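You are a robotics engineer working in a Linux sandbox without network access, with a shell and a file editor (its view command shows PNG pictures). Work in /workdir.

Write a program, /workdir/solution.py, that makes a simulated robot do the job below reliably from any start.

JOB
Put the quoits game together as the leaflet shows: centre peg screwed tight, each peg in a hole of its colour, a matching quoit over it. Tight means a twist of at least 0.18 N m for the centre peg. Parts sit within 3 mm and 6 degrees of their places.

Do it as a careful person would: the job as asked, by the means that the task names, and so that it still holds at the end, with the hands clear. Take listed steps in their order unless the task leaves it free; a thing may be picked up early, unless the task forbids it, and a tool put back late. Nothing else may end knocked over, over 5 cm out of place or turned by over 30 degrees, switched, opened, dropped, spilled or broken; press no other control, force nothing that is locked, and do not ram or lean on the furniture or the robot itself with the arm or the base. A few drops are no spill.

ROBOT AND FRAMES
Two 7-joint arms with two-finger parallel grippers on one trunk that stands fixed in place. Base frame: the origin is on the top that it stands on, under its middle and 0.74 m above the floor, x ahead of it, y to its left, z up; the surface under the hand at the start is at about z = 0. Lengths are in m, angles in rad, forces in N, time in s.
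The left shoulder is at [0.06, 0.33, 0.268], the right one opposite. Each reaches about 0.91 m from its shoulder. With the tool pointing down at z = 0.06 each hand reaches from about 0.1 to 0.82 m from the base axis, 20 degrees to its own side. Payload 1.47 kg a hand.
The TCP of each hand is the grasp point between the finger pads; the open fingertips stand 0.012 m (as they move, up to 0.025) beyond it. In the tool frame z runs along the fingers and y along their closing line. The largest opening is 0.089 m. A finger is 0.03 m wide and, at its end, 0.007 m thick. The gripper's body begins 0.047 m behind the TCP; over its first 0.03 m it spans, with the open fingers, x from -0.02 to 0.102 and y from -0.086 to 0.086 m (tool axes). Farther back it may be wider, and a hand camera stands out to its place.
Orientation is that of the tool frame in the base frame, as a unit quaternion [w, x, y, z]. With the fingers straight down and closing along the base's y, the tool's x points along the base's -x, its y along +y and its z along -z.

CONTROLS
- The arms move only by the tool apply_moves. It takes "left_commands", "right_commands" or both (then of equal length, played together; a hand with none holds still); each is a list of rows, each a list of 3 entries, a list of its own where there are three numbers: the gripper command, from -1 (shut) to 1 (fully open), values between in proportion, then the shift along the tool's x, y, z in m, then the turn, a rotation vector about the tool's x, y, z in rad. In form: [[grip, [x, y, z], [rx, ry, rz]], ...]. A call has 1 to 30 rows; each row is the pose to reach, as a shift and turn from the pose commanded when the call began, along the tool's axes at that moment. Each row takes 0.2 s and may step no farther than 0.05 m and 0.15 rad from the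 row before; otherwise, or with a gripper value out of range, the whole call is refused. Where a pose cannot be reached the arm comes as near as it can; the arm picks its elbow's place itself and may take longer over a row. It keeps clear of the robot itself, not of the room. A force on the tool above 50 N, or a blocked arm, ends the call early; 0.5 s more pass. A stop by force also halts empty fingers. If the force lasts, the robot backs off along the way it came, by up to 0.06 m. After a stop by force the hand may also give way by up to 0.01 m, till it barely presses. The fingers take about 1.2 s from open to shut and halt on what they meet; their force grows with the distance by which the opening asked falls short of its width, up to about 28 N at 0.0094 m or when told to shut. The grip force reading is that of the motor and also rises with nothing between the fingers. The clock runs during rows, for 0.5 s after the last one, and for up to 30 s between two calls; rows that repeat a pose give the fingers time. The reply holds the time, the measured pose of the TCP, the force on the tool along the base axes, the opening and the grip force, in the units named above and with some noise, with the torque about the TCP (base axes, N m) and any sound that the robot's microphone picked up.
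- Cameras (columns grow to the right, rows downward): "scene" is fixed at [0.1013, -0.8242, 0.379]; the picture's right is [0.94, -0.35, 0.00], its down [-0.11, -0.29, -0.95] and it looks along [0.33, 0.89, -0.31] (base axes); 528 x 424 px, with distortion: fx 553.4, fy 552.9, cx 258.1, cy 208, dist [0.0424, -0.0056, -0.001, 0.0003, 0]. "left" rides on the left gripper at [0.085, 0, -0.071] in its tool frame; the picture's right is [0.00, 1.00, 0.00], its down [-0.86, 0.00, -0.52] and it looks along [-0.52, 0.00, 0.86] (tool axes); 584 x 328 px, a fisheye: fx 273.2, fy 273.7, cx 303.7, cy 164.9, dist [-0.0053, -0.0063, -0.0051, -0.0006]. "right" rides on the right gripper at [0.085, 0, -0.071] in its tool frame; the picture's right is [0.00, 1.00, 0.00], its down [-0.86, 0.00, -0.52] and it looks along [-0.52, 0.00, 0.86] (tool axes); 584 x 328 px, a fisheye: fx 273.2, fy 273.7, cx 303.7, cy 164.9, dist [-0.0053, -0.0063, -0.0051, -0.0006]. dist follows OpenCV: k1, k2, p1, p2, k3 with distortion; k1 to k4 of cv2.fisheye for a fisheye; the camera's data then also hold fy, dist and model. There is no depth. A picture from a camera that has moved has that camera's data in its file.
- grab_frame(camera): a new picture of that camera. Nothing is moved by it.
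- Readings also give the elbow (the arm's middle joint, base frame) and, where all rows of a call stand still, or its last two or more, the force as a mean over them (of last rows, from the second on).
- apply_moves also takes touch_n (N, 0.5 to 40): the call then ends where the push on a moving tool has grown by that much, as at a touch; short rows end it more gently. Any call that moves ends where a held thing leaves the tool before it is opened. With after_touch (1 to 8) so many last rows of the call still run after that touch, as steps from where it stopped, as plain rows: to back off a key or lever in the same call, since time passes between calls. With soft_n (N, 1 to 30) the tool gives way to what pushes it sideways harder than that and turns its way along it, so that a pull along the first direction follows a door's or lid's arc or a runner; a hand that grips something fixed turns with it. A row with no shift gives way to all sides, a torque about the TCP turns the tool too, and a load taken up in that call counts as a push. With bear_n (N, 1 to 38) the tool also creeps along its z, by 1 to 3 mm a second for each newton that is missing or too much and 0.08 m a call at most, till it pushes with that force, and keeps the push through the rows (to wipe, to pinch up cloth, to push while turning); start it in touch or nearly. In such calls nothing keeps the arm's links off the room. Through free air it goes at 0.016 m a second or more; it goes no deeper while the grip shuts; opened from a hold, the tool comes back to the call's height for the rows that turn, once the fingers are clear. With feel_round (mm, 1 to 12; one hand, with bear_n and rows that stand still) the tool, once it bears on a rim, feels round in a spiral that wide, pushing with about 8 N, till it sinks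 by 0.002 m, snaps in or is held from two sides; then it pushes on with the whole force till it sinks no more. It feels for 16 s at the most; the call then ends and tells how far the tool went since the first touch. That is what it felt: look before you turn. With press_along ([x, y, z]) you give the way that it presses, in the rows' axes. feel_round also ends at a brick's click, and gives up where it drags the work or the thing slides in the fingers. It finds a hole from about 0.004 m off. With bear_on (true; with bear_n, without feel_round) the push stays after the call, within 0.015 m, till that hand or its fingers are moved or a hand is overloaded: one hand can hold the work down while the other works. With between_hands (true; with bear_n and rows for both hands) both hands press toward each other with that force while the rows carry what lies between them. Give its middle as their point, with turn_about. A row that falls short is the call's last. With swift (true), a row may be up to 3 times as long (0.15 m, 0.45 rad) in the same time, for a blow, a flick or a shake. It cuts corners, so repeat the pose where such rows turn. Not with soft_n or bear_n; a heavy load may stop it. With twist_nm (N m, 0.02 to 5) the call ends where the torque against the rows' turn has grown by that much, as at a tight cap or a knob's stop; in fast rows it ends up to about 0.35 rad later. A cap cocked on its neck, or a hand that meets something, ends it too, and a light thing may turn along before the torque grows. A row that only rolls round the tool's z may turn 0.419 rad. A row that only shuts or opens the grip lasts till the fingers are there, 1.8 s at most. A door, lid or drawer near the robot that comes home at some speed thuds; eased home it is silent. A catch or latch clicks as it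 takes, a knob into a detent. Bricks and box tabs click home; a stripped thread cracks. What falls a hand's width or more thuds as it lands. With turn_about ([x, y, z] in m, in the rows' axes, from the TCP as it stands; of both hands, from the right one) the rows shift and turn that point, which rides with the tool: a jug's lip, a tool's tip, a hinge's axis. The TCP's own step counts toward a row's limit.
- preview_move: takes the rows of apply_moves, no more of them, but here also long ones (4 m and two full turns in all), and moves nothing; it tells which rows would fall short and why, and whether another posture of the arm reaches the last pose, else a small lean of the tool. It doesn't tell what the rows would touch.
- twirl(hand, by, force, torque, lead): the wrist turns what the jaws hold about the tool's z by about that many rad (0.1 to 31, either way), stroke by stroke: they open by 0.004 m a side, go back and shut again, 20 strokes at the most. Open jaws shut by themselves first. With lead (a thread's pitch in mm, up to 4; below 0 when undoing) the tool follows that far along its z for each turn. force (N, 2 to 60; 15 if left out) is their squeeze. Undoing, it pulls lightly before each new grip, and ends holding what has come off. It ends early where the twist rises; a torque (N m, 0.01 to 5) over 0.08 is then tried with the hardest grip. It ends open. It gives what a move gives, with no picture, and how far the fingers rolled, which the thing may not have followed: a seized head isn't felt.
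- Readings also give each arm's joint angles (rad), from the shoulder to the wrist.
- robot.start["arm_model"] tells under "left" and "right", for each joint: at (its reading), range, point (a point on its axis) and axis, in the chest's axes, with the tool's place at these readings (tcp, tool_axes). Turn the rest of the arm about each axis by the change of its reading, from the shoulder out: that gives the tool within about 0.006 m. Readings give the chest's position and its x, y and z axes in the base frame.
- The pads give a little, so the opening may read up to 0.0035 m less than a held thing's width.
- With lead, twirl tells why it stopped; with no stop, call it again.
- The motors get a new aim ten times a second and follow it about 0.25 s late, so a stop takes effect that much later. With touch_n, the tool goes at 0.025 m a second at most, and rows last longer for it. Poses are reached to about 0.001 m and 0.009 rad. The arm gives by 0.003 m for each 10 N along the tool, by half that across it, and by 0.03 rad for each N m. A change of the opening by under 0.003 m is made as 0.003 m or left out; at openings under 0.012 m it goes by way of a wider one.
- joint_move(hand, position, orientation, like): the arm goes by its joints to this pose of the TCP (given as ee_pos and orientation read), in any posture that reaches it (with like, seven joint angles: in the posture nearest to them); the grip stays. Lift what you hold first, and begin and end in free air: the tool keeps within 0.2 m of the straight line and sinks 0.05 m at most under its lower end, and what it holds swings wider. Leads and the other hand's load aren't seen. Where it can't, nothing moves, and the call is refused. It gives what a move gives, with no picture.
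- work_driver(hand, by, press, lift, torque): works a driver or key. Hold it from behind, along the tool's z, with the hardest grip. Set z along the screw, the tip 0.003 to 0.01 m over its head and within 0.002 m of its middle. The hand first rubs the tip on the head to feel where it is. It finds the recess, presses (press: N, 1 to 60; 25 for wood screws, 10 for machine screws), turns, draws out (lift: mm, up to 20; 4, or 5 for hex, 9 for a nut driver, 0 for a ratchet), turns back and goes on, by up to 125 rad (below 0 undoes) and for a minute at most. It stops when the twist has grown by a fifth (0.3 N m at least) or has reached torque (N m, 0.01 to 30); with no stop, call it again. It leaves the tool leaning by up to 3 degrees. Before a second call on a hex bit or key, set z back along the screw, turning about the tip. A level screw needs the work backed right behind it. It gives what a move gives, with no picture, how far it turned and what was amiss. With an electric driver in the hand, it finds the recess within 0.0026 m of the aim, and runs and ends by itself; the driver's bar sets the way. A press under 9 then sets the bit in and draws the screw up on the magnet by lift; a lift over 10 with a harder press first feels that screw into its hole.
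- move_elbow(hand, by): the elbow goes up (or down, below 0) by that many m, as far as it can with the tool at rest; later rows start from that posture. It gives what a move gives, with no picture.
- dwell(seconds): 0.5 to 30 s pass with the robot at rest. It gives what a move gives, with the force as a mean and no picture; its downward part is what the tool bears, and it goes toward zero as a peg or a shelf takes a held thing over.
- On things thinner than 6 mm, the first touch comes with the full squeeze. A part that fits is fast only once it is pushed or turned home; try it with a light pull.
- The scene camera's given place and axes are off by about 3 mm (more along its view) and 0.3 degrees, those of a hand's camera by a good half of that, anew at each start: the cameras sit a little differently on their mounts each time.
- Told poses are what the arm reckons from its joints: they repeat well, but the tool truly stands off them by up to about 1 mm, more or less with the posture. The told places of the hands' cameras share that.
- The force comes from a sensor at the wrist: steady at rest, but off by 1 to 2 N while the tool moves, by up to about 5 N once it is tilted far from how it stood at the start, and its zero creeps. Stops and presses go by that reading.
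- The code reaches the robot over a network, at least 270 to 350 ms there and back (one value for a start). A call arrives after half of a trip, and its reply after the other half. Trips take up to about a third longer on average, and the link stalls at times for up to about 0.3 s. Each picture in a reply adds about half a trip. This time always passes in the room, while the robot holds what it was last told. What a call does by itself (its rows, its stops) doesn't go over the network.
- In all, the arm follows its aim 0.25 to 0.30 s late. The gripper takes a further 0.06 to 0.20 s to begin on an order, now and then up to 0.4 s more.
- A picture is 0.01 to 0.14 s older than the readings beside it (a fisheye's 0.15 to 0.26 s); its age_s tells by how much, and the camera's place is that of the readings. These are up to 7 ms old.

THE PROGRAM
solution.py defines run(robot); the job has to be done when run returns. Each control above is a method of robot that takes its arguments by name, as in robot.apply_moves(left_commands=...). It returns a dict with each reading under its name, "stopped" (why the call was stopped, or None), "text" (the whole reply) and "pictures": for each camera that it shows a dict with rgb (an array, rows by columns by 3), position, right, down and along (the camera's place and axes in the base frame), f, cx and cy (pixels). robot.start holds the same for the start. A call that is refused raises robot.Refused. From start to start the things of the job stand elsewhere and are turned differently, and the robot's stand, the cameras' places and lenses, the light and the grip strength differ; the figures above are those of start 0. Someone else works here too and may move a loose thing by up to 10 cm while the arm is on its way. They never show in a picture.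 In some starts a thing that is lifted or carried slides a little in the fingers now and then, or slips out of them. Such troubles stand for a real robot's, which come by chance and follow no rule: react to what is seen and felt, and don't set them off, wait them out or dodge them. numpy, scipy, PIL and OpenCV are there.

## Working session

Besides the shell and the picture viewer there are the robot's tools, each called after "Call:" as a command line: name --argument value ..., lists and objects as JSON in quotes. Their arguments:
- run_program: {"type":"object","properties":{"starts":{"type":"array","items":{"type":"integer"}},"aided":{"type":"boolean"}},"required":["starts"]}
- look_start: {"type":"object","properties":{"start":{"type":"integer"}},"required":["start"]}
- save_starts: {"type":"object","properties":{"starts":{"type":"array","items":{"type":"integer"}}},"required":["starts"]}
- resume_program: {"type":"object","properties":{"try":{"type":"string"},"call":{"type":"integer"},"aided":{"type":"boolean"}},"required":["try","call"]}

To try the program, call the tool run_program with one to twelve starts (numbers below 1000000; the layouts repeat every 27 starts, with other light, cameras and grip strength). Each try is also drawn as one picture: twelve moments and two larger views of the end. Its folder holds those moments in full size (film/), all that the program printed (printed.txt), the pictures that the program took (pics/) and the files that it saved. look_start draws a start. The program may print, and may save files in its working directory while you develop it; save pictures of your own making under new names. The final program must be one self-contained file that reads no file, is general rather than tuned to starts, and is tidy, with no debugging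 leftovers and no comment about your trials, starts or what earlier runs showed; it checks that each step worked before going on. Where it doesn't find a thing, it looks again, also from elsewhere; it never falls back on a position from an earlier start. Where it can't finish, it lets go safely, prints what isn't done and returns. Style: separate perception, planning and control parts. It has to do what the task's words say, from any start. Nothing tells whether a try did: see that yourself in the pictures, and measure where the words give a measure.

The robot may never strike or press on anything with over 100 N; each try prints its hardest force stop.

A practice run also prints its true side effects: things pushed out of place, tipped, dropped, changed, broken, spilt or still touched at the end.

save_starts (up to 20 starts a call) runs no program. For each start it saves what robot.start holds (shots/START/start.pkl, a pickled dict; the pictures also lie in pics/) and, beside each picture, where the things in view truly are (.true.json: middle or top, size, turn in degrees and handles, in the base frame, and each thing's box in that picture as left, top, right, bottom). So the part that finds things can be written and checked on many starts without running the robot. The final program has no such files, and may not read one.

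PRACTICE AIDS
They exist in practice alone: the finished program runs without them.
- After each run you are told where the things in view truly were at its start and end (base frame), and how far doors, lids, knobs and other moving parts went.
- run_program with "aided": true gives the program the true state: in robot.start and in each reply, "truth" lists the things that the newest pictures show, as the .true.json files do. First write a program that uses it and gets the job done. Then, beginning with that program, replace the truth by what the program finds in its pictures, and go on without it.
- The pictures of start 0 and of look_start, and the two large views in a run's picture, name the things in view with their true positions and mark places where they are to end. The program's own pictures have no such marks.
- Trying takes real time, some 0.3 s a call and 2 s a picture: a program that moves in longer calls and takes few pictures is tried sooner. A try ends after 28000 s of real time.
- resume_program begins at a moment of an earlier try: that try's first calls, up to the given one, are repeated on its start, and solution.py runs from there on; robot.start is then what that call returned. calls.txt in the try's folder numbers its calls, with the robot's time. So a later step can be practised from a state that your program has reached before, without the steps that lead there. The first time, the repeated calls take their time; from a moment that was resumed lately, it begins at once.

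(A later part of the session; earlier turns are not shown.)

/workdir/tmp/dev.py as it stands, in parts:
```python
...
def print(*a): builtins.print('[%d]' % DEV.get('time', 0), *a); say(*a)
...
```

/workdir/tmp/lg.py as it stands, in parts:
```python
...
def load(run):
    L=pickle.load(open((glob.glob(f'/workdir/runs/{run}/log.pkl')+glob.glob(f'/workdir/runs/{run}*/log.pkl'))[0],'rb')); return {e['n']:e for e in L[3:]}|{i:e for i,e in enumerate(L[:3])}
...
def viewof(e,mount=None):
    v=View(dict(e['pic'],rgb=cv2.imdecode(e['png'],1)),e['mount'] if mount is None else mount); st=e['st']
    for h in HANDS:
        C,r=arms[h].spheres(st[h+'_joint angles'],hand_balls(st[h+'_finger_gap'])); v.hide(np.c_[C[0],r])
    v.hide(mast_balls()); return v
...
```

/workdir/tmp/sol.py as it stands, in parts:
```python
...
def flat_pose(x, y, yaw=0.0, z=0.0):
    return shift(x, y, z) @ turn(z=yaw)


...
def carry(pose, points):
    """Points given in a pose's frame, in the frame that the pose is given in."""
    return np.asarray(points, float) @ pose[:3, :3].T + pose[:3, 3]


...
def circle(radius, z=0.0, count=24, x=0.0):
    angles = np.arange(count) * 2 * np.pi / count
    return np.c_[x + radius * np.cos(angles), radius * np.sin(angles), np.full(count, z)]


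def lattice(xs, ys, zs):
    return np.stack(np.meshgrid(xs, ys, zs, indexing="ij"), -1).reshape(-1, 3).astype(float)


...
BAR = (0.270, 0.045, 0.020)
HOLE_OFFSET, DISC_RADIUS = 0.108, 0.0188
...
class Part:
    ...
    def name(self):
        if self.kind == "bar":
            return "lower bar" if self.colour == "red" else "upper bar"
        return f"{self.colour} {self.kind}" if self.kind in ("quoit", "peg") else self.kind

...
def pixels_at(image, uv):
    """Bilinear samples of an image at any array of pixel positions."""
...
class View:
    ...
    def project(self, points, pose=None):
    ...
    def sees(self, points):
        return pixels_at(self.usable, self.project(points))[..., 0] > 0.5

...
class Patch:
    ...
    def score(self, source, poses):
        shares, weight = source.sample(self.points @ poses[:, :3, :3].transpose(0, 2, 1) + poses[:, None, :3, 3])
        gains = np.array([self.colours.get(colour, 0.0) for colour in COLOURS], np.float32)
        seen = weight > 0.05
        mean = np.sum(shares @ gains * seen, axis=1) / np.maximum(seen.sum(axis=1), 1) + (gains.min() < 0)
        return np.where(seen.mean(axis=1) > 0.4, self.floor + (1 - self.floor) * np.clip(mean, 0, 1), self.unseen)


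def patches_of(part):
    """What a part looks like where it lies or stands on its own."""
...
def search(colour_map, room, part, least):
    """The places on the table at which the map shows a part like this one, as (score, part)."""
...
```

```bash
cd /workdir/tmp; cat lg.py; python3 lg.py 035_start149 3,5,9,27 2 584; cat ../src/30_view.py ../src/40_search.py
```

```text
import sys,pickle,time,glob; sys.path.insert(0,'/workdir/tmp')
from sol import *
from mont import mont
np.set_printoptions(suppress=True, linewidth=200, legacy='1.25')
st0=pickle.load(open('/workdir/shots/0/start.pkl','rb')); arms={h:Arm(st0,h) for h in HANDS}
def mm(v): return np.round(np.asarray(v) * 1000, 1).tolist()
def load(run):
    L=pickle.load(open((glob.glob(f'/workdir/runs/{run}/log.pkl')+glob.glob(f'/workdir/runs/{run}*/log.pkl'))[0],'rb')); return {e['n']:e for e in L[3:]}|{i:e for i,e in enumerate(L[:3])}
def toolof(st,h):
    T=shift(*st[h+'_ee_pos']);T[:3,:3]=Rotation.from_quat(np.roll(st[h+'_orientation'],-1)).as_matrix();return T
def viewof(e,mount=None):
    v=View(dict(e['pic'],rgb=cv2.imdecode(e['png'],1)),e['mount'] if mount is None else mount); st=e['st']
    for h in HANDS:
        C,r=arms[h].spheres(st[h+'_joint angles'],hand_balls(st[h+'_finger_gap'])); v.hide(np.c_[C[0],r])
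    v.hide(mast_balls()); return v
def partsof(e):
    P=[];held=None;built=[]
    for k,c,pose,h,b in e['parts']:
        p=Part(k,c,pose); P.append(p)
        if h: held=p; p.pose=toolof(e['st'],e['camera'])@e['grip']
        if b: built.append(p)
    return P,held,built
def named(P,n): return [p for p in P if p.name==n]
def draw(view,items,S=3,crop=None,reach=2,gamma=.7):
    im=cv2.resize(view.rgb[...,::-1].astype(np.uint8),None,fx=S,fy=S,interpolation=cv2.INTER_CUBIC)
    im=(255*(im/255.)**gamma).astype(np.uint8); U=[]
    for it in items:
        e,pose=(match_part(view,it,reach),it.pose) if isinstance(it,Part) else it
        if not len(e.points): continue
        uv=view.project(carry(pose,e.points)); U.append(uv)
        for a,b,w in zip(uv,e.found,e.weights):
            cv2.circle(im,tuple(np.round((a+.5)*S-.5).astype(int)),1,(255,255,255),-1)
            if w>.2: cv2.circle(im,tuple(np.round((b+.5)*S-.5).astype(int)),1,(0,255,0),-1)
    if crop is None: return im
    if np.isscalar(crop):
        U=np.vstack(U); lo=np.maximum(U.min(0)-crop,0).astype(int); hi=(U.max(0)+crop).astype(int); crop=(*lo,*hi)
    return im[crop[1]*S:crop[3]*S,crop[0]*S:crop[2]*S]
def fitin(im,w=500,h=420):
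    s=min(w/im.shape[1],h/im.shape[0]); return cv2.resize(im,None,fx=s,fy=s,interpolation=cv2.INTER_AREA if s<1 else cv2.INTER_CUBIC)
def sheet(run,ns,cols=3,w=584,crop=None,over=True):
    L=load(run); ims=[]
    for n in ns:
        e=L[n]; v=viewof(e); P,held,built=partsof(e)
        ims.append(fitin(draw(v,[p for p in P if np.linalg.norm(p.middle-v.eye)<.5] if over else [],2,crop),w,w))
    mont(ims,cols,'/workdir/tmp/a.jpg',labels=[str(n) for n in ns])
if __name__=='__main__':
    a=sys.argv; sheet(a[1],list(map(int,a[2].split(','))),int(a[3]) if len(a)>3 else 3,int(a[4]) if len(a)>4 else 584)
# =============================================================================
# PERCEPTION
# =============================================================================

# ---- Pictures ---------------------------------------------------------------

COLOURS = ("red", "blue", "yellow", "wood", "brown", "mat", "pale")


def ramp(value, low, high):
    return np.clip((value - low) / (high - low), 0, 1)


def colour_shares(rgb):
    """How much each pixel has of each of COLOURS. The green mat serves as the white balance."""
    log = np.log(cv2.GaussianBlur(rgb.astype(np.float32), (0, 0), 0.6) + 8)
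    red, blue, light = log[..., 0] - log[..., 1], log[..., 2] - log[..., 1], log.mean(axis=-1)
    green = (red + blue < -0.15) & (red < 0.08) & (blue < 0.1) & (blue > -0.6) & (light > 3.6)
    mat = [np.median(c[green]) for c in (red, blue, light)] if green.mean() > 0.03 else (-0.08, -0.18, 4.7)
    red, blue, light = red - mat[0], blue - mat[1], light - mat[2]
    lit = ramp(light, -2.2, -1.7)
    is_red = ramp(red + np.minimum(blue, 0), 0.55, 0.8)
    is_blue = ramp(blue - 0.5 * np.maximum(red, 0), 0.28, 0.48) * lit
    is_yellow = ramp(-blue - red, -0.02, 0.1) * ramp(-blue, 0.2, 0.3)
    is_wood = ramp(red - blue, 0.12, 0.22) * ramp(red, 0.09, 0.16) * (1 - is_red) * (1 - is_yellow)
    is_brown = is_wood * ramp(red, 0.3, 0.42) * ramp(-light, -0.1, 0.15)
    is_mat = (1 - ramp(np.hypot(red, blue), 0.08, 0.15)) * lit * ramp(-light, -0.6, -0.4)
    is_pale = (1 - ramp(np.hypot(red - 0.12, blue - 0.16), 0.1, 0.2)) * ramp(light, -0.3, 0.1)
    return np.stack([is_red, is_blue, is_yellow, is_wood, is_brown, is_mat, is_pale], axis=-1).astype(np.float32)


def pixels_at(image, uv):
    """Bilinear samples of an image at any array of pixel positions."""
    flat = uv.reshape(-1, 2).astype(np.float32)
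    padded = np.resize(flat, (-(-len(flat) // 1024), 1024, 2))
    image = image.reshape(image.shape[:2] + (-1,))
    values = [cv2.remap(image[..., k:k + 4], padded, None, cv2.INTER_LINEAR).reshape(padded.size // 2, -1)
              for k in range(0, image.shape[2], 4)]
    return np.hstack(values)[:len(flat)].reshape(uv.shape[:-1] + (-1,))


class View:
    """A picture with its camera. `mount` corrects the camera's given pose."""

    def __init__(self, picture, mount=np.eye(4)):
        self.rgb = np.asarray(picture["rgb"], np.float32)
        self.given = shift(*picture["position"])
        axes = np.transpose([picture["right"], picture["down"], picture["along"]])
        self.given[:3, :3] = Rotation.from_matrix(axes).as_matrix()
        self.pose = self.given @ mount
        self.focal = np.array([picture["f"], picture.get("fy", picture["f"])])
        self.centre = np.array([picture["cx"], picture["cy"]])
        self.fisheye = picture.get("model") == "fisheye"
        self.dist = list(picture.get("dist", [0.0] * 5))
        self.shares = colour_shares(self.rgb)
        rows, columns = np.indices(self.rgb.shape[:2])
        self.offsets = (np.stack([columns, rows], axis=-1) - self.centre) / self.focal
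        self.usable = (np.linalg.norm(self.offsets, axis=-1) < 1.0).astype(np.float32)
        self.usable[[0, -1]] = self.usable[:, [0, -1]] = 0

    @property
    def eye(self):
        return self.pose[:3, 3]

    def project(self, points, pose=None):
        pose = self.pose if pose is None else pose
        x, y, z = np.moveaxis((points - pose[:3, 3]) @ pose[:3, :3], -1, 0)
        if self.fisheye:
            k1, k2, k3, k4 = self.dist
            radius = np.hypot(x, y) + 1e-9
            angle = np.minimum(np.arctan2(radius, z), 1.4)
            a2 = angle * angle
            scale = angle * (1 + a2 * (k1 + a2 * (k2 + a2 * (k3 + a2 * k4)))) / radius
            u, v = x * scale, y * scale
        else:
            k1, k2, p1, p2, k3 = self.dist
            z = np.maximum(z, 1e-6)
            x, y = np.clip(x / z, -1.2, 1.2), np.clip(y / z, -1.2, 1.2)
            r2 = x * x + y * y
            scale = 1 + r2 * (k1 + r2 * (k2 + r2 * k3))
            u, v = x * scale + 2 * p1 * x * y + p2 * (r2 + 2 * x * x), y * scale + p1 * (r2 + 2 * y * y) + 2 * p2 * x * y
        return np.stack([u, v], axis=-1) * self.focal + self.centre

    def hide(self, spheres):
        """Marks the pixels that these spheres cover as unusable."""
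        centres, radii = spheres[:, :3], spheres[:, 3]
        offsets = self.offsets[1::3, 1::3]
        size = np.linalg.norm(offsets, axis=-1, keepdims=True)
        angle = size if self.fisheye else np.arctan(size)
        rays = np.concatenate([unit(offsets) * np.sin(angle), np.cos(angle)], axis=-1) @ self.pose[:3, :3].T
        distance = np.linalg.norm(centres - self.eye, axis=1)
        seen = distance > 1.6 * radii
        covered = (rays @ unit(centres[seen] - self.eye).T > np.sqrt(1 - (radii[seen] / distance[seen]) ** 2)).any(axis=-1)
        self.usable = self.usable * (1 - cv2.resize(covered.astype(np.float32), self.usable.shape[::-1]))

    def without(self, parts):
        """The same view with the pixels of these parts left out."""
        view = copy.copy(self)
        if parts:
            view.hide(np.vstack([part.placed_balls() for part in parts]) + [0, 0, 0, 0.003])
        return view

    def sees(self, points):
        return pixels_at(self.usable, self.project(points))[..., 0] > 0.5

    def sample(self, points):
        """Colour shares at points, and a weight that grows with the picture's detail there."""
        uv = self.project(points)
        distance = np.linalg.norm(points - self.eye, axis=-1)
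        detail = (self.eye[2] / distance ** 3) ** 1.5 * (1.0 if self.fisheye else 2.0)
        return pixels_at(self.shares, uv), detail * (pixels_at(self.usable, uv)[..., 0] > 0.5)


def blend(views, points):
    """Weighted mean of what several views show at points, and the summed weight."""
    total, weight = 0.0, 0.0
    for view in views:
        shares, detail = view.sample(points)
        total, weight = total + shares * detail[..., None], weight + detail
    return total / (weight[..., None] + 1e-9), weight


class ColourMap:
    """What several views show on a few level sheets over a square of the table."""
    HEIGHTS = np.array([0.0, 0.01, 0.02, 0.04, 0.065, 0.09, 0.12, 0.15])

    def __init__(self, views, centre, half_size, cell):
        self.views, self.cell = views, cell
        self.xs, self.ys = (np.arange(c - half_size, c + half_size, cell) for c in centre[:2])
        self.sheets = {}

    def sheet(self, index):
        if index not in self.sheets:
            points = lattice(self.xs, self.ys, [self.HEIGHTS[index]]).reshape(len(self.xs), len(self.ys), 3)
            shares, weight = blend(self.views, points)
            self.sheets[index] = np.dstack([shares, weight]).astype(np.float32)
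        return self.sheets[index]

    def sample(self, points):
        level = np.searchsorted((self.HEIGHTS[1:] + self.HEIGHTS[:-1]) / 2, points[..., 2])
        uv = (points[..., [1, 0]] - [self.ys[0], self.xs[0]]) / self.cell
        values = np.zeros(points.shape[:-1] + (len(COLOURS) + 1,), np.float32)
        for index in np.unique(level):
            values[level == index] = pixels_at(self.sheet(index), uv[level == index])
        return values[..., :-1], values[..., -1]

    def places(self, colour, height, least=0.35):
        """Where a sheet shows a colour."""
        sheet = self.sheet(int(np.argmin(np.abs(self.HEIGHTS - height))))
        i, j = np.nonzero(sheet[..., COLOURS.index(colour)] > least)
        return np.c_[self.xs[i], self.ys[j]]
# ---- Search for parts -------------------------------------------------------

@dataclass
class Patch:
    """Points on or round a part, and the colours that they have to show (or, below zero, must not)."""
    points: np.ndarray
    colours: dict
    floor: float = 0.0  # the score when the colours are wrong
    unseen: float = 0.0  # the score when the patch is hidden

    def score(self, source, poses):
        shares, weight = source.sample(self.points @ poses[:, :3, :3].transpose(0, 2, 1) + poses[:, None, :3, 3])
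        gains = np.array([self.colours.get(colour, 0.0) for colour in COLOURS], np.float32)
        seen = weight > 0.05
        mean = np.sum(shares @ gains * seen, axis=1) / np.maximum(seen.sum(axis=1), 1) + (gains.min() < 0)
        return np.where(seen.mean(axis=1) > 0.4, self.floor + (1 - self.floor) * np.clip(mean, 0, 1), self.unseen)


def patches_of(part):
    """What a part looks like where it lies or stands on its own."""
    own, other = {part.colour: 1.0}, {part.colour: -1.0}
    if part.kind == "bar":
        discs = [circle(0.0135, BAR[2], 8, side * HOLE_OFFSET) for side in (1, -1)]
        top = lattice([-0.085, -0.065, -0.04, 0.04, 0.065, 0.085], [-0.016, 0.016], [BAR[2]])
        ends = lattice([-0.15, 0.15], [-0.012, 0.012], [BAR[2]])
        own = {part.colour: 1.5}
        return [Patch(np.vstack(discs), own), Patch(discs[0], own, unseen=0.8), Patch(discs[1], own, unseen=0.8),
                Patch(top, {"wood": 1.0}), Patch(top * [1, 2.2, 1], {"wood": -1.0}, 0.3, 0.8), Patch(ends, {"wood": -1.0}, 0.5, 0.9)]
    if part.kind == "holder":
        top = lattice(np.linspace(-0.092, 0.092, 9), [-0.017, 0.017], [HOLDER[2]])
        ends = lattice([-0.112, 0.112], [-0.012, 0.012], [HOLDER[2]])
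        return [Patch(top, {"brown": 1.0, "red": 0.6, "blue": 0.6}), Patch(top, {"brown": 2.0}),
                Patch(lattice(HOLDER_HOLES, [0], ColourMap.HEIGHTS[3:6]), {"red": 1.3, "blue": 1.3}, 0.3, 0.3),
                Patch(top * [1, 2.2, 1], {"brown": -1.0}, 0.3, 0.8), Patch(ends, {"brown": -1.0}, 0.5, 0.8)]
    if part.kind == "quoit":
        ring = circle(QUOIT_RADIUS, 0.01)
        return [Patch(ring, {part.colour: 2.5}), Patch(ring, {part.colour: 1.0, "wood": 1.0}),
                Patch(circle(0.017, 0.01, 8), {"mat": -1.0 if on_the_cross(part) else 1.0}, 0.3, 0.6),
                Patch(circle(0.051, 0.01, 12), other, 0.3, 0.8)]
    radius, length = part.rod
    if part.lying:
        start = 0.022 if part.kind == "peg" else 0.006
        shaft = lattice([0], [-0.4 * radius, 0.4 * radius], np.linspace(start, length - 0.007, 8))
        foot = {"wood": 1.0} if part.kind == "peg" else own
        return [Patch(shaft, own), Patch(shaft[[0, 7, 8, 15]], own), Patch(lattice([0], [0], [0.005, 0.009]), foot, 0.4, 0.65),
                Patch(shaft * [1, 4.6, 1], {"mat": 1.0}, 0.1, 0.6), Patch(lattice([0], [0], [-0.008, length + 0.01]), other, 0.3, 0.7)]
    heights = ColourMap.HEIGHTS - (part.pose[2, 3] if part.kind == "peg" else 0.0)
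    on = [Patch(circle(0.5 * radius, z, 4), own) for z in heights[3:6]]
    above = heights[6 if part.kind == "peg" else 7]
    return on + [Patch(circle(radius + 0.009, heights[4], 8), other, 0.3), Patch(circle(0.002, above, 3), other, 0.5, 0.8)]


def likeness(source, part, poses):
    """From 0 to 1: how well the part, at each of the poses, explains what a view or a colour map shows."""
    scores, alive = np.ones(len(poses)), np.arange(len(poses))
    for patch in patches_of(part):
        if len(alive):
            scores[alive] *= patch.score(source, poses[alive])
            alive = alive[scores[alive] > 0.03]
    return scores


def flat_poses(places, yaws, local=np.eye(4)):
    """`local` turned by each of the yaws and moved to each of the places."""
    poses = np.tile([turn(z=yaw) @ local for yaw in yaws], (len(places), 1, 1, 1))
    poses[..., :2, 3] += np.asarray(places)[:, None, :2]
    return poses.reshape(-1, 4, 4)


def search(colour_map, room, part, least):
    """The places on the table at which the map shows a part like this one, as (score, part)."""
    if part.kind == "bar":
        height, turns, local = BAR[2], 60, shift(-HOLE_OFFSET, 0.0135)
    elif part.kind == "holder":
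        height, turns, local = HOLDER[2], 36, shift(y=0.017)
    elif part.kind == "quoit":
        height, turns, local = part.pose[2, 3] + 0.007, 12, shift(QUOIT_RADIUS, 0, part.pose[2, 3])
    elif part.lying:
        height, turns, local = 0.01, 24, lying_pose(part)
    else:
        height, turns, local = 0.065, 1, shift(z=part.pose[2, 3])
    places = colour_map.places(part.colour, height)
    places = places[room.openness(places @ np.eye(2, 3)) > 0]
    if turns > 1 and len(places):
        places = places[np.unique(np.round(places / 0.006), axis=0, return_index=True)[1]]
    if not len(places):
        return []
    poses = flat_poses(places, np.arange(turns) * 2 * np.pi / turns, local)
    scores = likeness(colour_map, part, poses)
    middles = poses[:, :2, :3] @ carry(inverse(part.pose), part.middle) + poses[:, :2, 3]
    found = []
    while scores.max() > least / 2 and len(found) < 8:
        best = np.argmax(scores)
        found.append(sharpen(colour_map, part.at(poses[best]), turning=turns > 12))
        scores[np.linalg.norm(middles - middles[best], axis=1) < (0.025 if turns == 1 else 0.06)] = 0
    return [item for item in found if item[0] > least]


def sharpen(source, part, turning):
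    """Moves a part to the middle of the nearby poses that fit best."""
    for step in (0.003, 0.0015):
        moves = lattice(step * np.arange(-2, 3), step * np.arange(-2, 3), 8 * step * np.arange(-2, 3) if turning else [0])
        centred = shift(*-part.middle[:2]) @ part.pose
        poses = np.array([flat_pose(*move) @ centred for move in moves + [*part.middle[:2], 0]])
        scores = likeness(source, part, poses)
        move = np.average(moves, axis=0, weights=(scores / (scores.max() + 1e-9)) ** 8 + 1e-12)
        part = part.at(flat_pose(*(move + [*part.middle[:2], 0])) @ centred)
    return scores.max(), part


# ---- Search for the table and the leaflet -----------------------------------

def find_table(colour_map):
    """Pose and half size of the rectangle round the mat on which the robot stands."""
    sheet = colour_map.sheet(0)
    mat = ndimage.binary_opening(sheet[..., COLOURS.index("mat")] > 0.6, iterations=3)
    labels, count = ndimage.label(mat)
    places = lattice(colour_map.xs, colour_map.ys, [0]).reshape(*mat.shape, 3)
    close = np.linalg.norm(places - [0.2, 0, 0], axis=-1) < 0.4
    if not (mat & close).any():
        raise Trouble("the table is not in view")
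    mat = labels == np.argmax(np.bincount(labels[mat & close], minlength=count + 1))
    rim = places[ndimage.binary_dilation(mat, iterations=5) & (sheet[..., COLOURS.index("wood")] > 0.4)]

    def straightness(yaw):
        cells = np.round((carry(turn(z=-yaw), rim)[:, :2] + 3) / (2 * colour_map.cell)).astype(int)
        return sum(np.sum(np.bincount(cells[:, axis]) ** 3.0) for axis in (0, 1))

    frame = turn(z=max(np.radians(np.arange(0, 90, 0.5)), key=straightness))
    low, high = np.percentile(carry(frame.T, places[mat])[:, :2], [0.2, 99.8], axis=0)
    return frame @ shift(*(low + high) / 2), (high - low) / 2


def leaflet_likeness(views, poses):
    """The leaflet's face is pale and hides the mat from every view; mat shows close round its foot."""
    width, depth, height = LEAFLET

    def on_face(xs, rises):
        return lattice(xs, [0], rises) @ [[1, 0, 0], [0, 1, 0], [0, depth, height]] - [0, depth / 2, 0]

    def most(points, colour):
        points = points @ poses[:, :3, :3].transpose(0, 2, 1) + poses[:, None, :3, 3]
        samples = [view.sample(points) for view in views]
        return np.max([shares[..., COLOURS.index(colour)] * (weight > 0.1) for shares, weight in samples], axis=0).mean(axis=1)

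    across, inner, outer = np.linspace(-0.2, 0.2, 7), width / 2 - 0.008, width / 2 + 0.012
    foot, sides = on_face(across, [0.025]), on_face([-inner, inner], [0.05, 0.15, 0.3])
    return ((1 - most(foot, "mat")) * most(foot, "pale") * (1 - most(sides, "mat")) * (0.3 + 0.7 * most(sides, "pale"))
            * most(lattice(across, [-depth / 2 - 0.012], [0]), "mat")
            * (0.3 + 0.7 * most(on_face([-outer, outer], [0.05, 0.15, 0.3]), "mat")))


def find_room(colour_map):
    """The leaflet stands with its back to the wall, along one of the table's sides."""
    table, half_size = find_table(colour_map)
    best = (0.0, None)
    for quarter in range(4):
        frame, half = table @ turn(z=quarter * np.pi / 2), np.roll(half_size, quarter)
        places = lattice(np.arange(0.15 - half[0], half[0] - 0.15, 0.02), half[1] - np.arange(0.06, 0.24, 0.012), [0])
        poses = frame @ flat_poses(places, np.radians([-8, -4, 0, 4, 8]))
        if len(poses):
            leaflet = poses[np.argmax(leaflet_likeness(colour_map.views, poses))]
            steps = np.arange(-3, 4)
            poses = leaflet @ flat_poses(lattice(0.005 * steps, 0.003 * steps, [0]), 0.015 * steps)
            scores = leaflet_likeness(colour_map.views, poses)
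            if scores.max() > best[0]:
                best = (scores.max(), Room(frame, half, poses[np.argmax(scores)]))
    if best[0] < 0.15:
        raise Trouble("the leaflet is not in view")
    return best[1]
```

View /workdir/tmp/a.jpg

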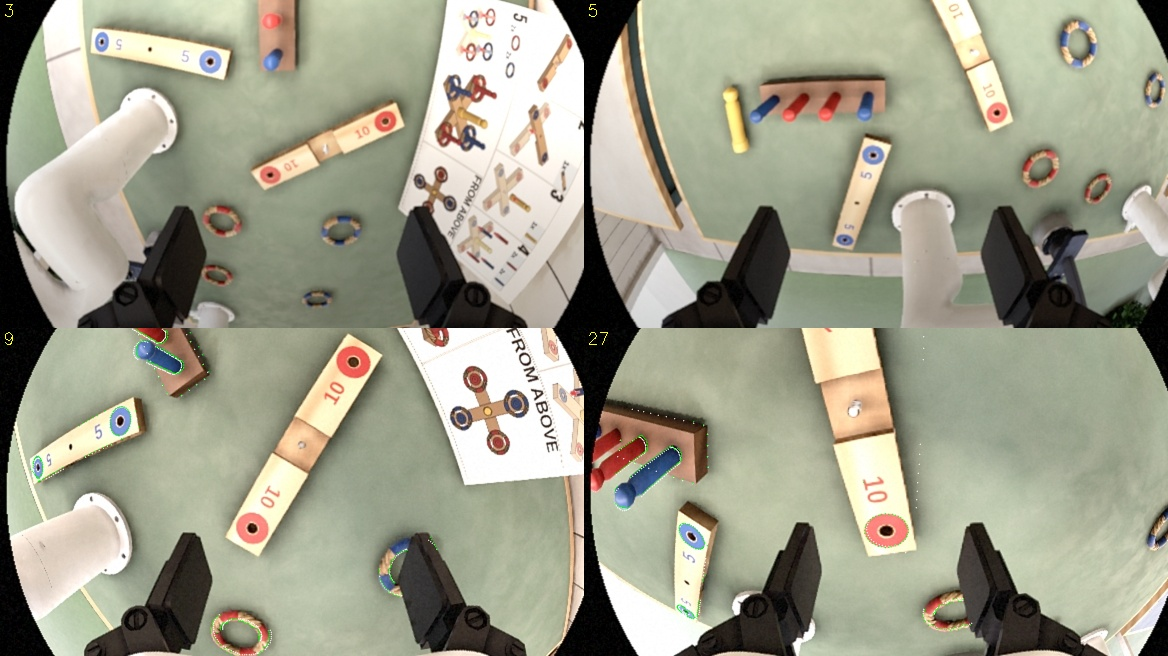

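```bash
cd /workdir/tmp; cat > q1.py <<'E'
from lg import *
L=load('035_start149')
for n in (3,5,9,27):
    e=L[n]; v=viewof(e)
    t=[t for t in e['truth'] if t['name']=='lower bar'][0]
    pose=flat_pose(*t['centre'][:2],np.radians(t['yaw']))
    bar=Part('bar','red',pose)
    top=carry(pose,lattice([-0.085,-0.065,-0.04,0.04,0.065,0.085],[-0.016,0.016],[BAR[2]]))
    ok=v.sees(top); uv=v.project(top)[ok]
    print(n,e['camera'],'rgb',pixels_at(v.rgb,uv).round()[::3].tolist())
    print('   shares',pixels_at(v.shares,uv).mean(0).round(2),'patch',[float(p.score(v,pose[None])[0].round(2)) for p in patches_of(bar)])
    d=carry(pose,circle(0.0135,BAR[2],8,HOLE_OFFSET)); print('   disc',pixels_at(v.rgb,v.project(d)).mean(0).round(), 'mat',pixels_at(v.rgb,v.project(carry(pose,np.array([[0.05,0.06,0.]])))).round())
E
python3 q1.py; cat ../src/50_edges.py
```

```text
3 left rgb [[239.0, 205.0, 156.0], [255.0, 222.0, 170.0], [253.0, 224.0, 171.0], [252.0, 203.0, 139.0]]
   shares [0.   0.   0.   0.91 0.   0.   0.03] patch [1.0, 1.0, 1.0, 0.91, 0.7, 1.0]
   disc [220.  66.  54.] mat [[131. 138. 106.]]
5 left rgb [[255.0, 255.0, 199.0], [254.0, 254.0, 191.0], [255.0, 255.0, 254.0], [255.0, 255.0, 217.0]]
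   shares [0.   0.   0.   0.   0.   0.3  0.52] patch [1.0, 0.8, 1.0, 0.0, 1.0, 1.0]
   disc [0. 0. 0.] mat [[162. 169. 130.]]
9 right rgb [[255.0, 255.0, 200.0], [252.0, 249.0, 188.0], [255.0, 247.0, 186.0], [254.0, 223.0, 158.0]]
   shares [0.   0.   0.   0.27 0.   0.23 0.01] patch [1.0, 1.0, 1.0, 0.27, 1.0, 1.0]
   disc [239.  60.  54.] mat [[125. 128. 101.]]
27 right rgb [[254.0, 255.0, 205.0], [255.0, 255.0, 191.0], [254.0, 250.0, 190.0]]
   shares [0.   0.   0.   0.1  0.   0.41 0.05] patch [1.0, 0.8, 1.0, 0.1, 1.0, 1.0]
   disc [0. 0. 0.] mat [[129. 133. 104.]]
# ---- Exact poses from edges -------------------------------------------------

@dataclass
class Outline:
    """Edge points in a part's frame, their tangents, the way out of the part, and the colours inside."""
    points: np.ndarray
    along: np.ndarray
    out: np.ndarray
    colours: dict

    def where(self, keep):
        return Outline(self.points[keep], self.along[keep], self.out[keep], self.colours)


def tube_outline(centres, along, radius, eye, colours):
    along = np.broadcast_to(along, centres.shape)
    sight = eye - centres
    sight = sight - along * np.sum(sight * along, axis=1, keepdims=True)
    tip = np.minimum(radius / np.linalg.norm(sight, axis=1, keepdims=True), 0.9)
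    side = np.cross(along, unit(sight)) * np.sqrt(1 - tip ** 2)
    out = np.vstack([unit(sight) * tip + side, unit(sight) * tip - side])
    return Outline(np.vstack([centres, centres]) + radius * out, np.vstack([along, along]), out, colours)


def rod_outline(start, end, radius, eye, colours):
    return tube_outline(lattice([0], [0], np.arange(start, end, 0.003)), UP, radius, eye, colours)


def foot_outline(z, radius, eye, colours):
    """The stretch of a cylinder's lower rim that stands out against the background."""
    out = circle(1.0, 0.0, 40)
    rim = Outline(radius * out + z * UP, np.cross(UP, out), out - UP, colours)
    facing = np.sum(out * unit(eye - rim.points), axis=1)
    return rim.where(facing > 0.05 if eye[2] > z else facing < -0.05)


def head_outline(z, radius, eye, colours):
    sight = unit(eye - z * UP)
    across = unit(np.cross(sight, UP + 1e-6))
    out = circle(1.0, 0.0, 32)[:, :2] @ np.array([across, np.cross(sight, across)])
    return Outline(z * UP + radius * out, np.cross(sight, out), out, colours).where(out[:, 2] > -0.05)


def disc_outlines(colour, xs=(HOLE_OFFSET, -HOLE_OFFSET)):
    out = circle(1.0, 0.0, 40)
    return [Outline(circle(DISC_RADIUS, BAR[2], 40, x), np.cross(UP, out), out, {colour: 1.0}) for x in xs]


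def stud_hole_outline():
    out = -circle(1.0, 0.0, 20)
    return Outline(circle(STUD_HOLE_RADIUS, BAR[2], 20), np.cross(UP, out), out, {"wood": 1.0, "brown": -1.0})


def top_outline(size, xs, colours):
    """Stretches of the edges of a block's top."""
    sides = lattice(np.r_[-xs, xs], [-size[1] / 2, size[1] / 2], [size[2]])
    ends = lattice([-size[0] / 2, size[0] / 2], np.linspace(-0.35, 0.35, 4) * size[1], [size[2]])
    out = np.vstack([np.sign(sides) * [0, 1, 0], np.sign(ends) * [1, 0, 0]])
    return Outline(np.vstack([sides, ends]), np.cross(UP, out), out, colours)


def quoit_outlines(view, quoit, eye):
    """The coloured sleeves, wherever the picture shows them, and the rope; undersides are lost in shadow."""
    centres = circle(QUOIT_RADIUS, QUOIT_TUBE, 72)
    sleeve = view.sample(carry(quoit.pose, centres))[0][:, COLOURS.index(quoit.colour)] > 0.5
    outlines = [tube_outline(centres[where], unit(np.cross(UP, centres[where])), radius, eye, {colour: 1.0})
                for where, radius, colour in ((sleeve, QUOIT_TUBE, quoit.colour), (~sleeve, ROPE_RADIUS, "wood"))]
    return [outline.where(outline.out[:, 2] > -0.3) for outline in outlines]


def outlines_of(view, part):
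    """The part's edges as a view's camera sees them."""
    own, eye = {part.colour: 1.0}, carry(inverse(part.pose), view.eye)
    if part.kind == "bar":
        hole = [stud_hole_outline()] if part.name == "upper bar" and part.pose[2, 3] > 0.015 else []
        return hole + disc_outlines(part.colour) + [top_outline(BAR, np.linspace(0.03, 0.085, 8), {"wood": 1.0, "brown": -0.7})]
    if part.kind == "holder":
        outline = top_outline(HOLDER, np.linspace(0.005, 0.095, 8), {"mat": -1.0})
        outline.points[np.sum(outline.out * (eye - outline.points), axis=1) > 0, 2] = 0  # the foot of the sides in view
        return [outline]
    if part.kind == "quoit":
        return quoit_outlines(view, part, eye)
    if part.kind == "centre peg":
        return [foot_outline(0.0, COLLAR_RADIUS, eye, own), rod_outline(0.002, COLLAR_LENGTH - 0.001, COLLAR_RADIUS, eye, own),
                rod_outline(COLLAR_LENGTH + 0.005, 0.089, CENTRE_RADIUS, eye, own),
                head_outline(CENTRE_LENGTH - CENTRE_RADIUS, CENTRE_RADIUS, eye, own)]
    outlines = [foot_outline(TENON_LENGTH, PEG_RADIUS, eye, own), rod_outline(TENON_LENGTH + 0.002, 0.072, PEG_RADIUS, eye, own),
                head_outline(PEG_LENGTH - PEG_RADIUS, PEG_RADIUS, eye, own)]
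    return outlines + [foot_outline(0.0, TENON_RADIUS, eye, {"wood": 1.0})] * int(part.lying)


@dataclass
class Edges:
    """Outline points matched to a picture: where each was found, and how far it is trusted."""
    view: View
    points: np.ndarray
    found: np.ndarray
    normals: np.ndarray
    weights: np.ndarray

    def misses(self, pose, camera=None):
        return np.sum((self.view.project(carry(pose, self.points), camera) - self.found) * self.normals, axis=1)

    def support(self, pose):
        """The share of the outline in view that lies on an edge."""
        if len(self.points) < 12:
            return 0.0
        return np.mean((self.weights > 0.2) & (np.abs(self.misses(pose)) < 1.2))


def match_edges(view, pose, outlines, reach):
    """Looks across the outlines, `reach` pixels each way, for where the part's colours end."""
    steps = np.arange(-reach - 3.5, reach + 3.51, 0.5)
    matched = []
    for outline in outlines:
        outline = outline.where(view.sees(carry(pose, outline.points)) if len(outline.points) else [])
        if not len(outline.points):
            continue
        uv, ahead, beyond = (view.project(carry(pose, outline.points + 1e-4 * way)) for way in (0, outline.along, outline.out))
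        normals = unit((ahead - uv)[:, ::-1] * [1, -1])
        normals *= np.sign(np.sum(normals * (beyond - uv), axis=1, keepdims=True))
        lines = uv[:, None] + steps[:, None] * normals[:, None]
        inside = pixels_at(view.shares, lines) @ np.array([outline.colours.get(colour, 0.0) for colour in COLOURS])
        drop = (inside[:, :-8] - inside[:, 8:])[:, 3:-3]
        rough = np.argmax(drop * (1 - 0.3 * (steps[7:-7] / reach) ** 2), axis=1) + 7
        shade = np.sqrt(pixels_at(view.rgb, lines))
        rows = np.arange(len(uv))[:, None]
        window = rough[:, None] + np.arange(-5, 6)
        contrast = shade[rows[:, 0], rough + 6] - shade[rows[:, 0], rough - 6]
        slope = np.sum((shade[rows, window + 1] - shade[rows, window - 1]) * unit(contrast)[:, None], axis=-1)
        slope = np.maximum(slope - 0.5 * slope.max(axis=1, keepdims=True), 0) + 1e-9
        offset = np.sum(slope * steps[window], axis=1) / slope.sum(axis=1)
        weights = ramp(drop[rows[:, 0], rough - 7], 0.15, 0.5) * ramp(np.linalg.norm(contrast, axis=1), 0.3, 1.2)
        matched.append((outline.points, uv + offset[:, None] * normals, normals, weights))
    empty = (np.zeros((0, 3)), np.zeros((0, 2)), np.zeros((0, 2)), np.zeros(0))
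    return Edges(view, *map(np.concatenate, zip(empty, *matched)))


def match_part(view, part, reach):
    return match_edges(view, part.pose, outlines_of(view, part), reach)


def adjust(misses, weights, spreads, start, scale):
    """Robust least squares for unknowns that are expected within `spreads` of zero."""
    values = np.array(start, float)
    free = np.flatnonzero(spreads)
    for _ in range(4):
        miss = misses(values)
        slopes = np.array([misses(values + 1e-5 * np.eye(len(values))[k]) - miss for k in free]).T / 1e-5
        trust = weights / (1 + (miss / scale) ** 2) ** 2 / scale ** 2
        prior = 1 / np.asarray(spreads)[free] ** 2
        values[free] -= np.linalg.solve(slopes.T @ (slopes * trust[:, None]) + np.diag(prior),
                                        slopes.T @ (trust * miss) + prior * values[free])
    return values


def nudge(values):
    return shift(*values[:3]) @ turn(*values[3:])


ON_TABLE = (0.01, 0.01, 0, 0, 0, 0.1)
NEAR_TABLE = (0.01, 0.01, 0.002, 0.002, 0.002, 0.1)
IN_HAND = (0.006, 0.002, 0.003, 0.03, 0.1, 0.03)
ROD_IN_HAND = (0.003, 0.002, 0.003, 0, 0, 0)
MOUNT = (0.0015, 0.0015, 0.002, 0.003, 0.003, 0.003)


def fit(view, part, spreads=ON_TABLE, frame=None, reaches=(7, 4, 2, 2), outlines=None):
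    """Shifts and turns a part, along and about the axes of `frame`, onto its edges in a picture.

    Returns the support that the edges give, and the part in its new pose.
    """
    frame = shift(*part.middle) if frame is None else frame
    local, values = inverse(frame) @ part.pose, np.zeros(6)
    for reach in reaches:
        edges = match_edges(view, part.pose, outlines, reach) if outlines else match_part(view, part, reach)
        if edges.weights.sum() < 5:
            return 0.0, part
        values = adjust(lambda v: edges.misses(frame @ nudge(v) @ local), edges.weights, spreads, values, 0.45 * reach)
        part = part.at(frame @ nudge(values) @ local)
    return edges.support(part.pose), part


def along_sight(eye, pose, point, height):
    """Slides a pose along the line of sight through one of its points, until that point is at this height.

    A picture tells directions far better than distances. Two things that are placed in this way
    share the camera's errors, so that these drop out of the way from one to the other.
    """
    place = carry(pose, point)
    return shift(*(place - eye) * (height - place[2]) / (place[2] - eye[2])) @ pose


def fit_bar(view, bar, point, reaches=(7, 4, 2, 2)):
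    """Like `fit`, for a bar on the table, with the best accuracy at one point of its top."""
    support, found = fit(view, bar, NEAR_TABLE, reaches=reaches)
    x, y, _ = carry(along_sight(view.eye, found.pose, point, BAR[2]), point)
    return support, bar.at(flat_pose(x, y, heading(found.pose)) @ shift(-point[0], -point[1]))


def depth_misfit(view, part):
    """How far along its view a camera has to move for a flat part to have its true size; None if it hardly shows."""
    def camera(v):
        return view.pose @ shift(z=v[0])

    def pose(v):
        return part.pose @ flat_pose(*v[1:])

    values, trial = np.zeros(4), copy.copy(view)
    for reach in (5, 3, 2):
        edges = match_part(trial, part.at(pose(values)), reach)
        if edges.weights.sum() < 25:
            return None
        values = adjust(lambda v: edges.misses(pose(v), camera(v)), edges.weights, (0.004, 0.01, 0.01, 0.05), values, 0.4 * reach)
        trial.pose = camera(values)
    return values[0] if edges.support(pose(values)) > 0.5 else None


def calibrate(views, parts, mount):
    """The camera's true place on its mount: the one at which all views agree on where the parts are."""
    poses, values = [part.pose for part in parts], np.zeros(6 + 3 * len(parts))
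    values[:6] = np.r_[mount[:3, 3], rotvec(mount)]

    def placed(v, k):
        return poses[k] @ flat_pose(*v[6 + 3 * k:9 + 3 * k])

    for reach in (4, 2, 2):
        seen = []
        for view in views:
            view.pose = view.given @ nudge(values[:6])
            seen += [(k, match_part(view, part.at(placed(values, k)), reach)) for k, part in enumerate(parts)
                     if np.linalg.norm(part.middle - view.eye) < min(0.6, 1.8 * view.eye[2])]
        seen = [(k, edges) for k, edges in seen if edges.weights.sum() > 15]
        if not seen:
            return mount
        values = adjust(lambda v: np.concatenate([e.misses(placed(v, k), e.view.given @ nudge(v[:6])) for k, e in seen]),
                        0.2 * np.concatenate([edges.weights for _, edges in seen]),
                        np.r_[MOUNT, [0.01, 0.01, 0.05] * len(parts)], values, 0.4 * reach)
    for view in views:
        view.pose = view.given @ nudge(values[:6])
    return nudge(values[:6])
```

```bash
cd /workdir/tmp; cat > q2.py <<'E'
import pickle,glob,re,sys
for d in sorted(glob.glob('/workdir/runs/035_*')):
    L=pickle.load(open(d+'/log.pkl','rb')); txt=open(d+'/diag.txt').read().splitlines()
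    i=[k for k,l in enumerate(txt) if 'SCREW' in l][0]; n0=int(re.search(r' p(\d+)',txt[i])[1])
    j=[k for k,l in enumerate(txt) if '  twist' in l][-1]; n1=int(re.search(r' p(\d+)',txt[j])[1])
    ang=[]
    for e in L:
        if n0+2<e['n']<=n1+4:
            T={t['name']:t for t in e['truth']}
            if 'centre peg' in T and 'lower bar' in T: ang.append((e['n'],(T['centre peg']['yaw']-T['lower bar']['yaw'])%360))
    ser=[(re.search(r'M \[.*, (.*)\]',l)[1] if 'roll 0.04' in l else '|p'+re.search(r' p(\d+)',l)[1]+' '+l.split('zero')[1]+'|') for l in txt[i:j+1] if 'roll 0.04' in l or 'zero' in l]
    g=[l for l in txt[:i] if 'took True' in l][-1].split()[-1]
    print(d[-3:],g,' '.join(ser)); print('     ',ang[-7:])
E
python3 q2.py; cat ../shots/0/pics/*scene.true.json | head -c 900
```

```text
128 19.8 0.07 0.1 0.1 0.12 0.14 0.18 0.12 0.2 0.16 0.16 0.11 0.12 0.09 0.0 |p32  -0.02 press 5  twist 0.22| -0.13 0.08 0.19 -0.07 0.1 0.02 0.06 0.18 0.13 0.04 0.14 0.08 0.2 0.06 |p34  -0.02 press 12  twist 0.22|
      [(32, 242.0), (33, 242.0), (34, 242.0), (35, 239.0), (36, 239.0), (37, 239.0), (38, 239.0)]
140 28.2 0.13 0.17 0.11 0.19 0.22 0.22 0.29 |p34  0.00 press 5  twist 0.29|
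      [(32, 299.0), (33, 48.0), (34, 236.0), (35, 231.0), (36, 231.0), (37, 231.0), (38, 232.0)]
141 28.2 0.2 0.24 0.27 0.33 |p32  0.01 press 5  twist 0.32|
      [(30, 242.0), (31, 351.0), (32, 164.0), (33, 158.0), (34, 158.0), (35, 158.0), (36, 159.0)]
142 28.0 0.16 0.17 0.11 0.11 0.13 0.18 0.17 0.24 0.18 0.27 0.29 |p30  0.01 press 5  twist 0.28|
      [(28, 313.0), (29, 61.0), (30, 204.0), (31, 204.0), (32, 204.0), (33, 204.0), (34, 204.0)]
143 28.0 0.02 0.02 0.02 -0.01 0.19 0.14 0.16 0.2 0.19 0.2 0.3 |p30  -0.01 press 5  twist 0.31|
      [(28, 68.0), (29, 177.0), (30, 10.0), (31, 358.0), (32, 358.0), (33, 358.0), (34, 358.0)]
144 27.9 0.26 |p35  -0.01 press 5  twist 0.27|
      [(33, 214.0), (34, 323.0), (35, 141.0), (36, 140.0), (37, 140.0), (38, 140.0), (39, 141.0)]
145 27.8 0.18 0.16 0.2 0.26 |p31  -0.01 press 5  twist 0.27|
      [(29, 165.0), (30, 273.0), (31, 93.0), (32, 88.0), (33, 88.0), (34, 88.0), (35, 88.0)]
146 26.2 0.18 0.14 0.05 0.15 0.2 0.24 0.27 |p33  -0.01 press 5  twist 0.28|
      [(31, 266.0), (32, 14.0), (33, 188.0), (34, 187.0), (35, 187.0), (36, 187.0), (37, 187.0)]
147 27.6 0.07 0.15 0.13 0.26 |p33  -0.01 press 5  twist 0.27|
      [(31, 318.0), (32, 66.0), (33, 248.0), (34, 248.0), (35, 248.0), (36, 248.0), (37, 247.0)]
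148 20.9 0.2 0.16 0.09 0.17 0.14 0.13 0.17 0.16 0.25 0.23 0.24 0.19 0.15 0.11 |p38  0.01 press 5  twist 0.24| 0.05 0.27 0.31 |p40  0.01 press 12  twist 0.30|
      [(38, 351.0), (39, 351.0), (40, 351.0), (41, 350.0), (42, 350.0), (43, 350.0), (44, 350.0)]
149 27.3 0.1 0.23 0.21 0.31 |p52  0.02 press 5  twist 0.29|
      [(50, 180.0), (51, 288.0), (52, 113.0), (53, 113.0), (54, 113.0), (55, 113.0), (56, 113.0)]
150 27.8 0.2 0.27 0.35 |p30  0.01 press 5  twist 0.34|
      [(28, 267.0), (29, 16.0), (30, 189.0), (31, 189.0), (32, 189.0), (33, 189.0), (34, 189.0)]
{"time_s": 0.0, "things": [{"name": "lower bar", "centre": [0.346, 0.04, 0.016], "size": [0.27, 0.045, 0.032], "yaw": -93.0, "tilt": 0, "foot_top_z": [0.0, 0.032], "box": [186, 220, 247, 290]}, {"name": "upper bar", "centre": [0.403, 0.347, 0.01], "size": [0.27, 0.045, 0.02], "yaw": 69.0, "tilt": 0, "foot_top_z": [0.0, 0.02], "box": [182, 180, 214, 223]}, {"name": "blue peg", "centre": [0.232, 0.422, 0.055], "size": [0.018, 0.018, 0.096], "yaw": -77.0, "tilt": 0, "foot_top_z": [0.007, 0.103], "box": [110, 158, 121, 194]}, {"name": "blue quoit", "centre": [0.226, -0.275, 0.007], "size": [0.086, 0.086, 0.014], "yaw": -162.0, "tilt": 0, "foot_top_z": [0.0, 0.014], "box": [151, 341, 225, 389]}, {"name": "red peg", "centre": [0.243, 0.373, 0.055], "size": [0.018, 0.018, 0.096], "yaw": -77.0, "tilt": 0, "foot_top_z": [0.007, 0.103], "box": [119, 162, 130, 200]}, {"name": "red quoit", "centre":
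```

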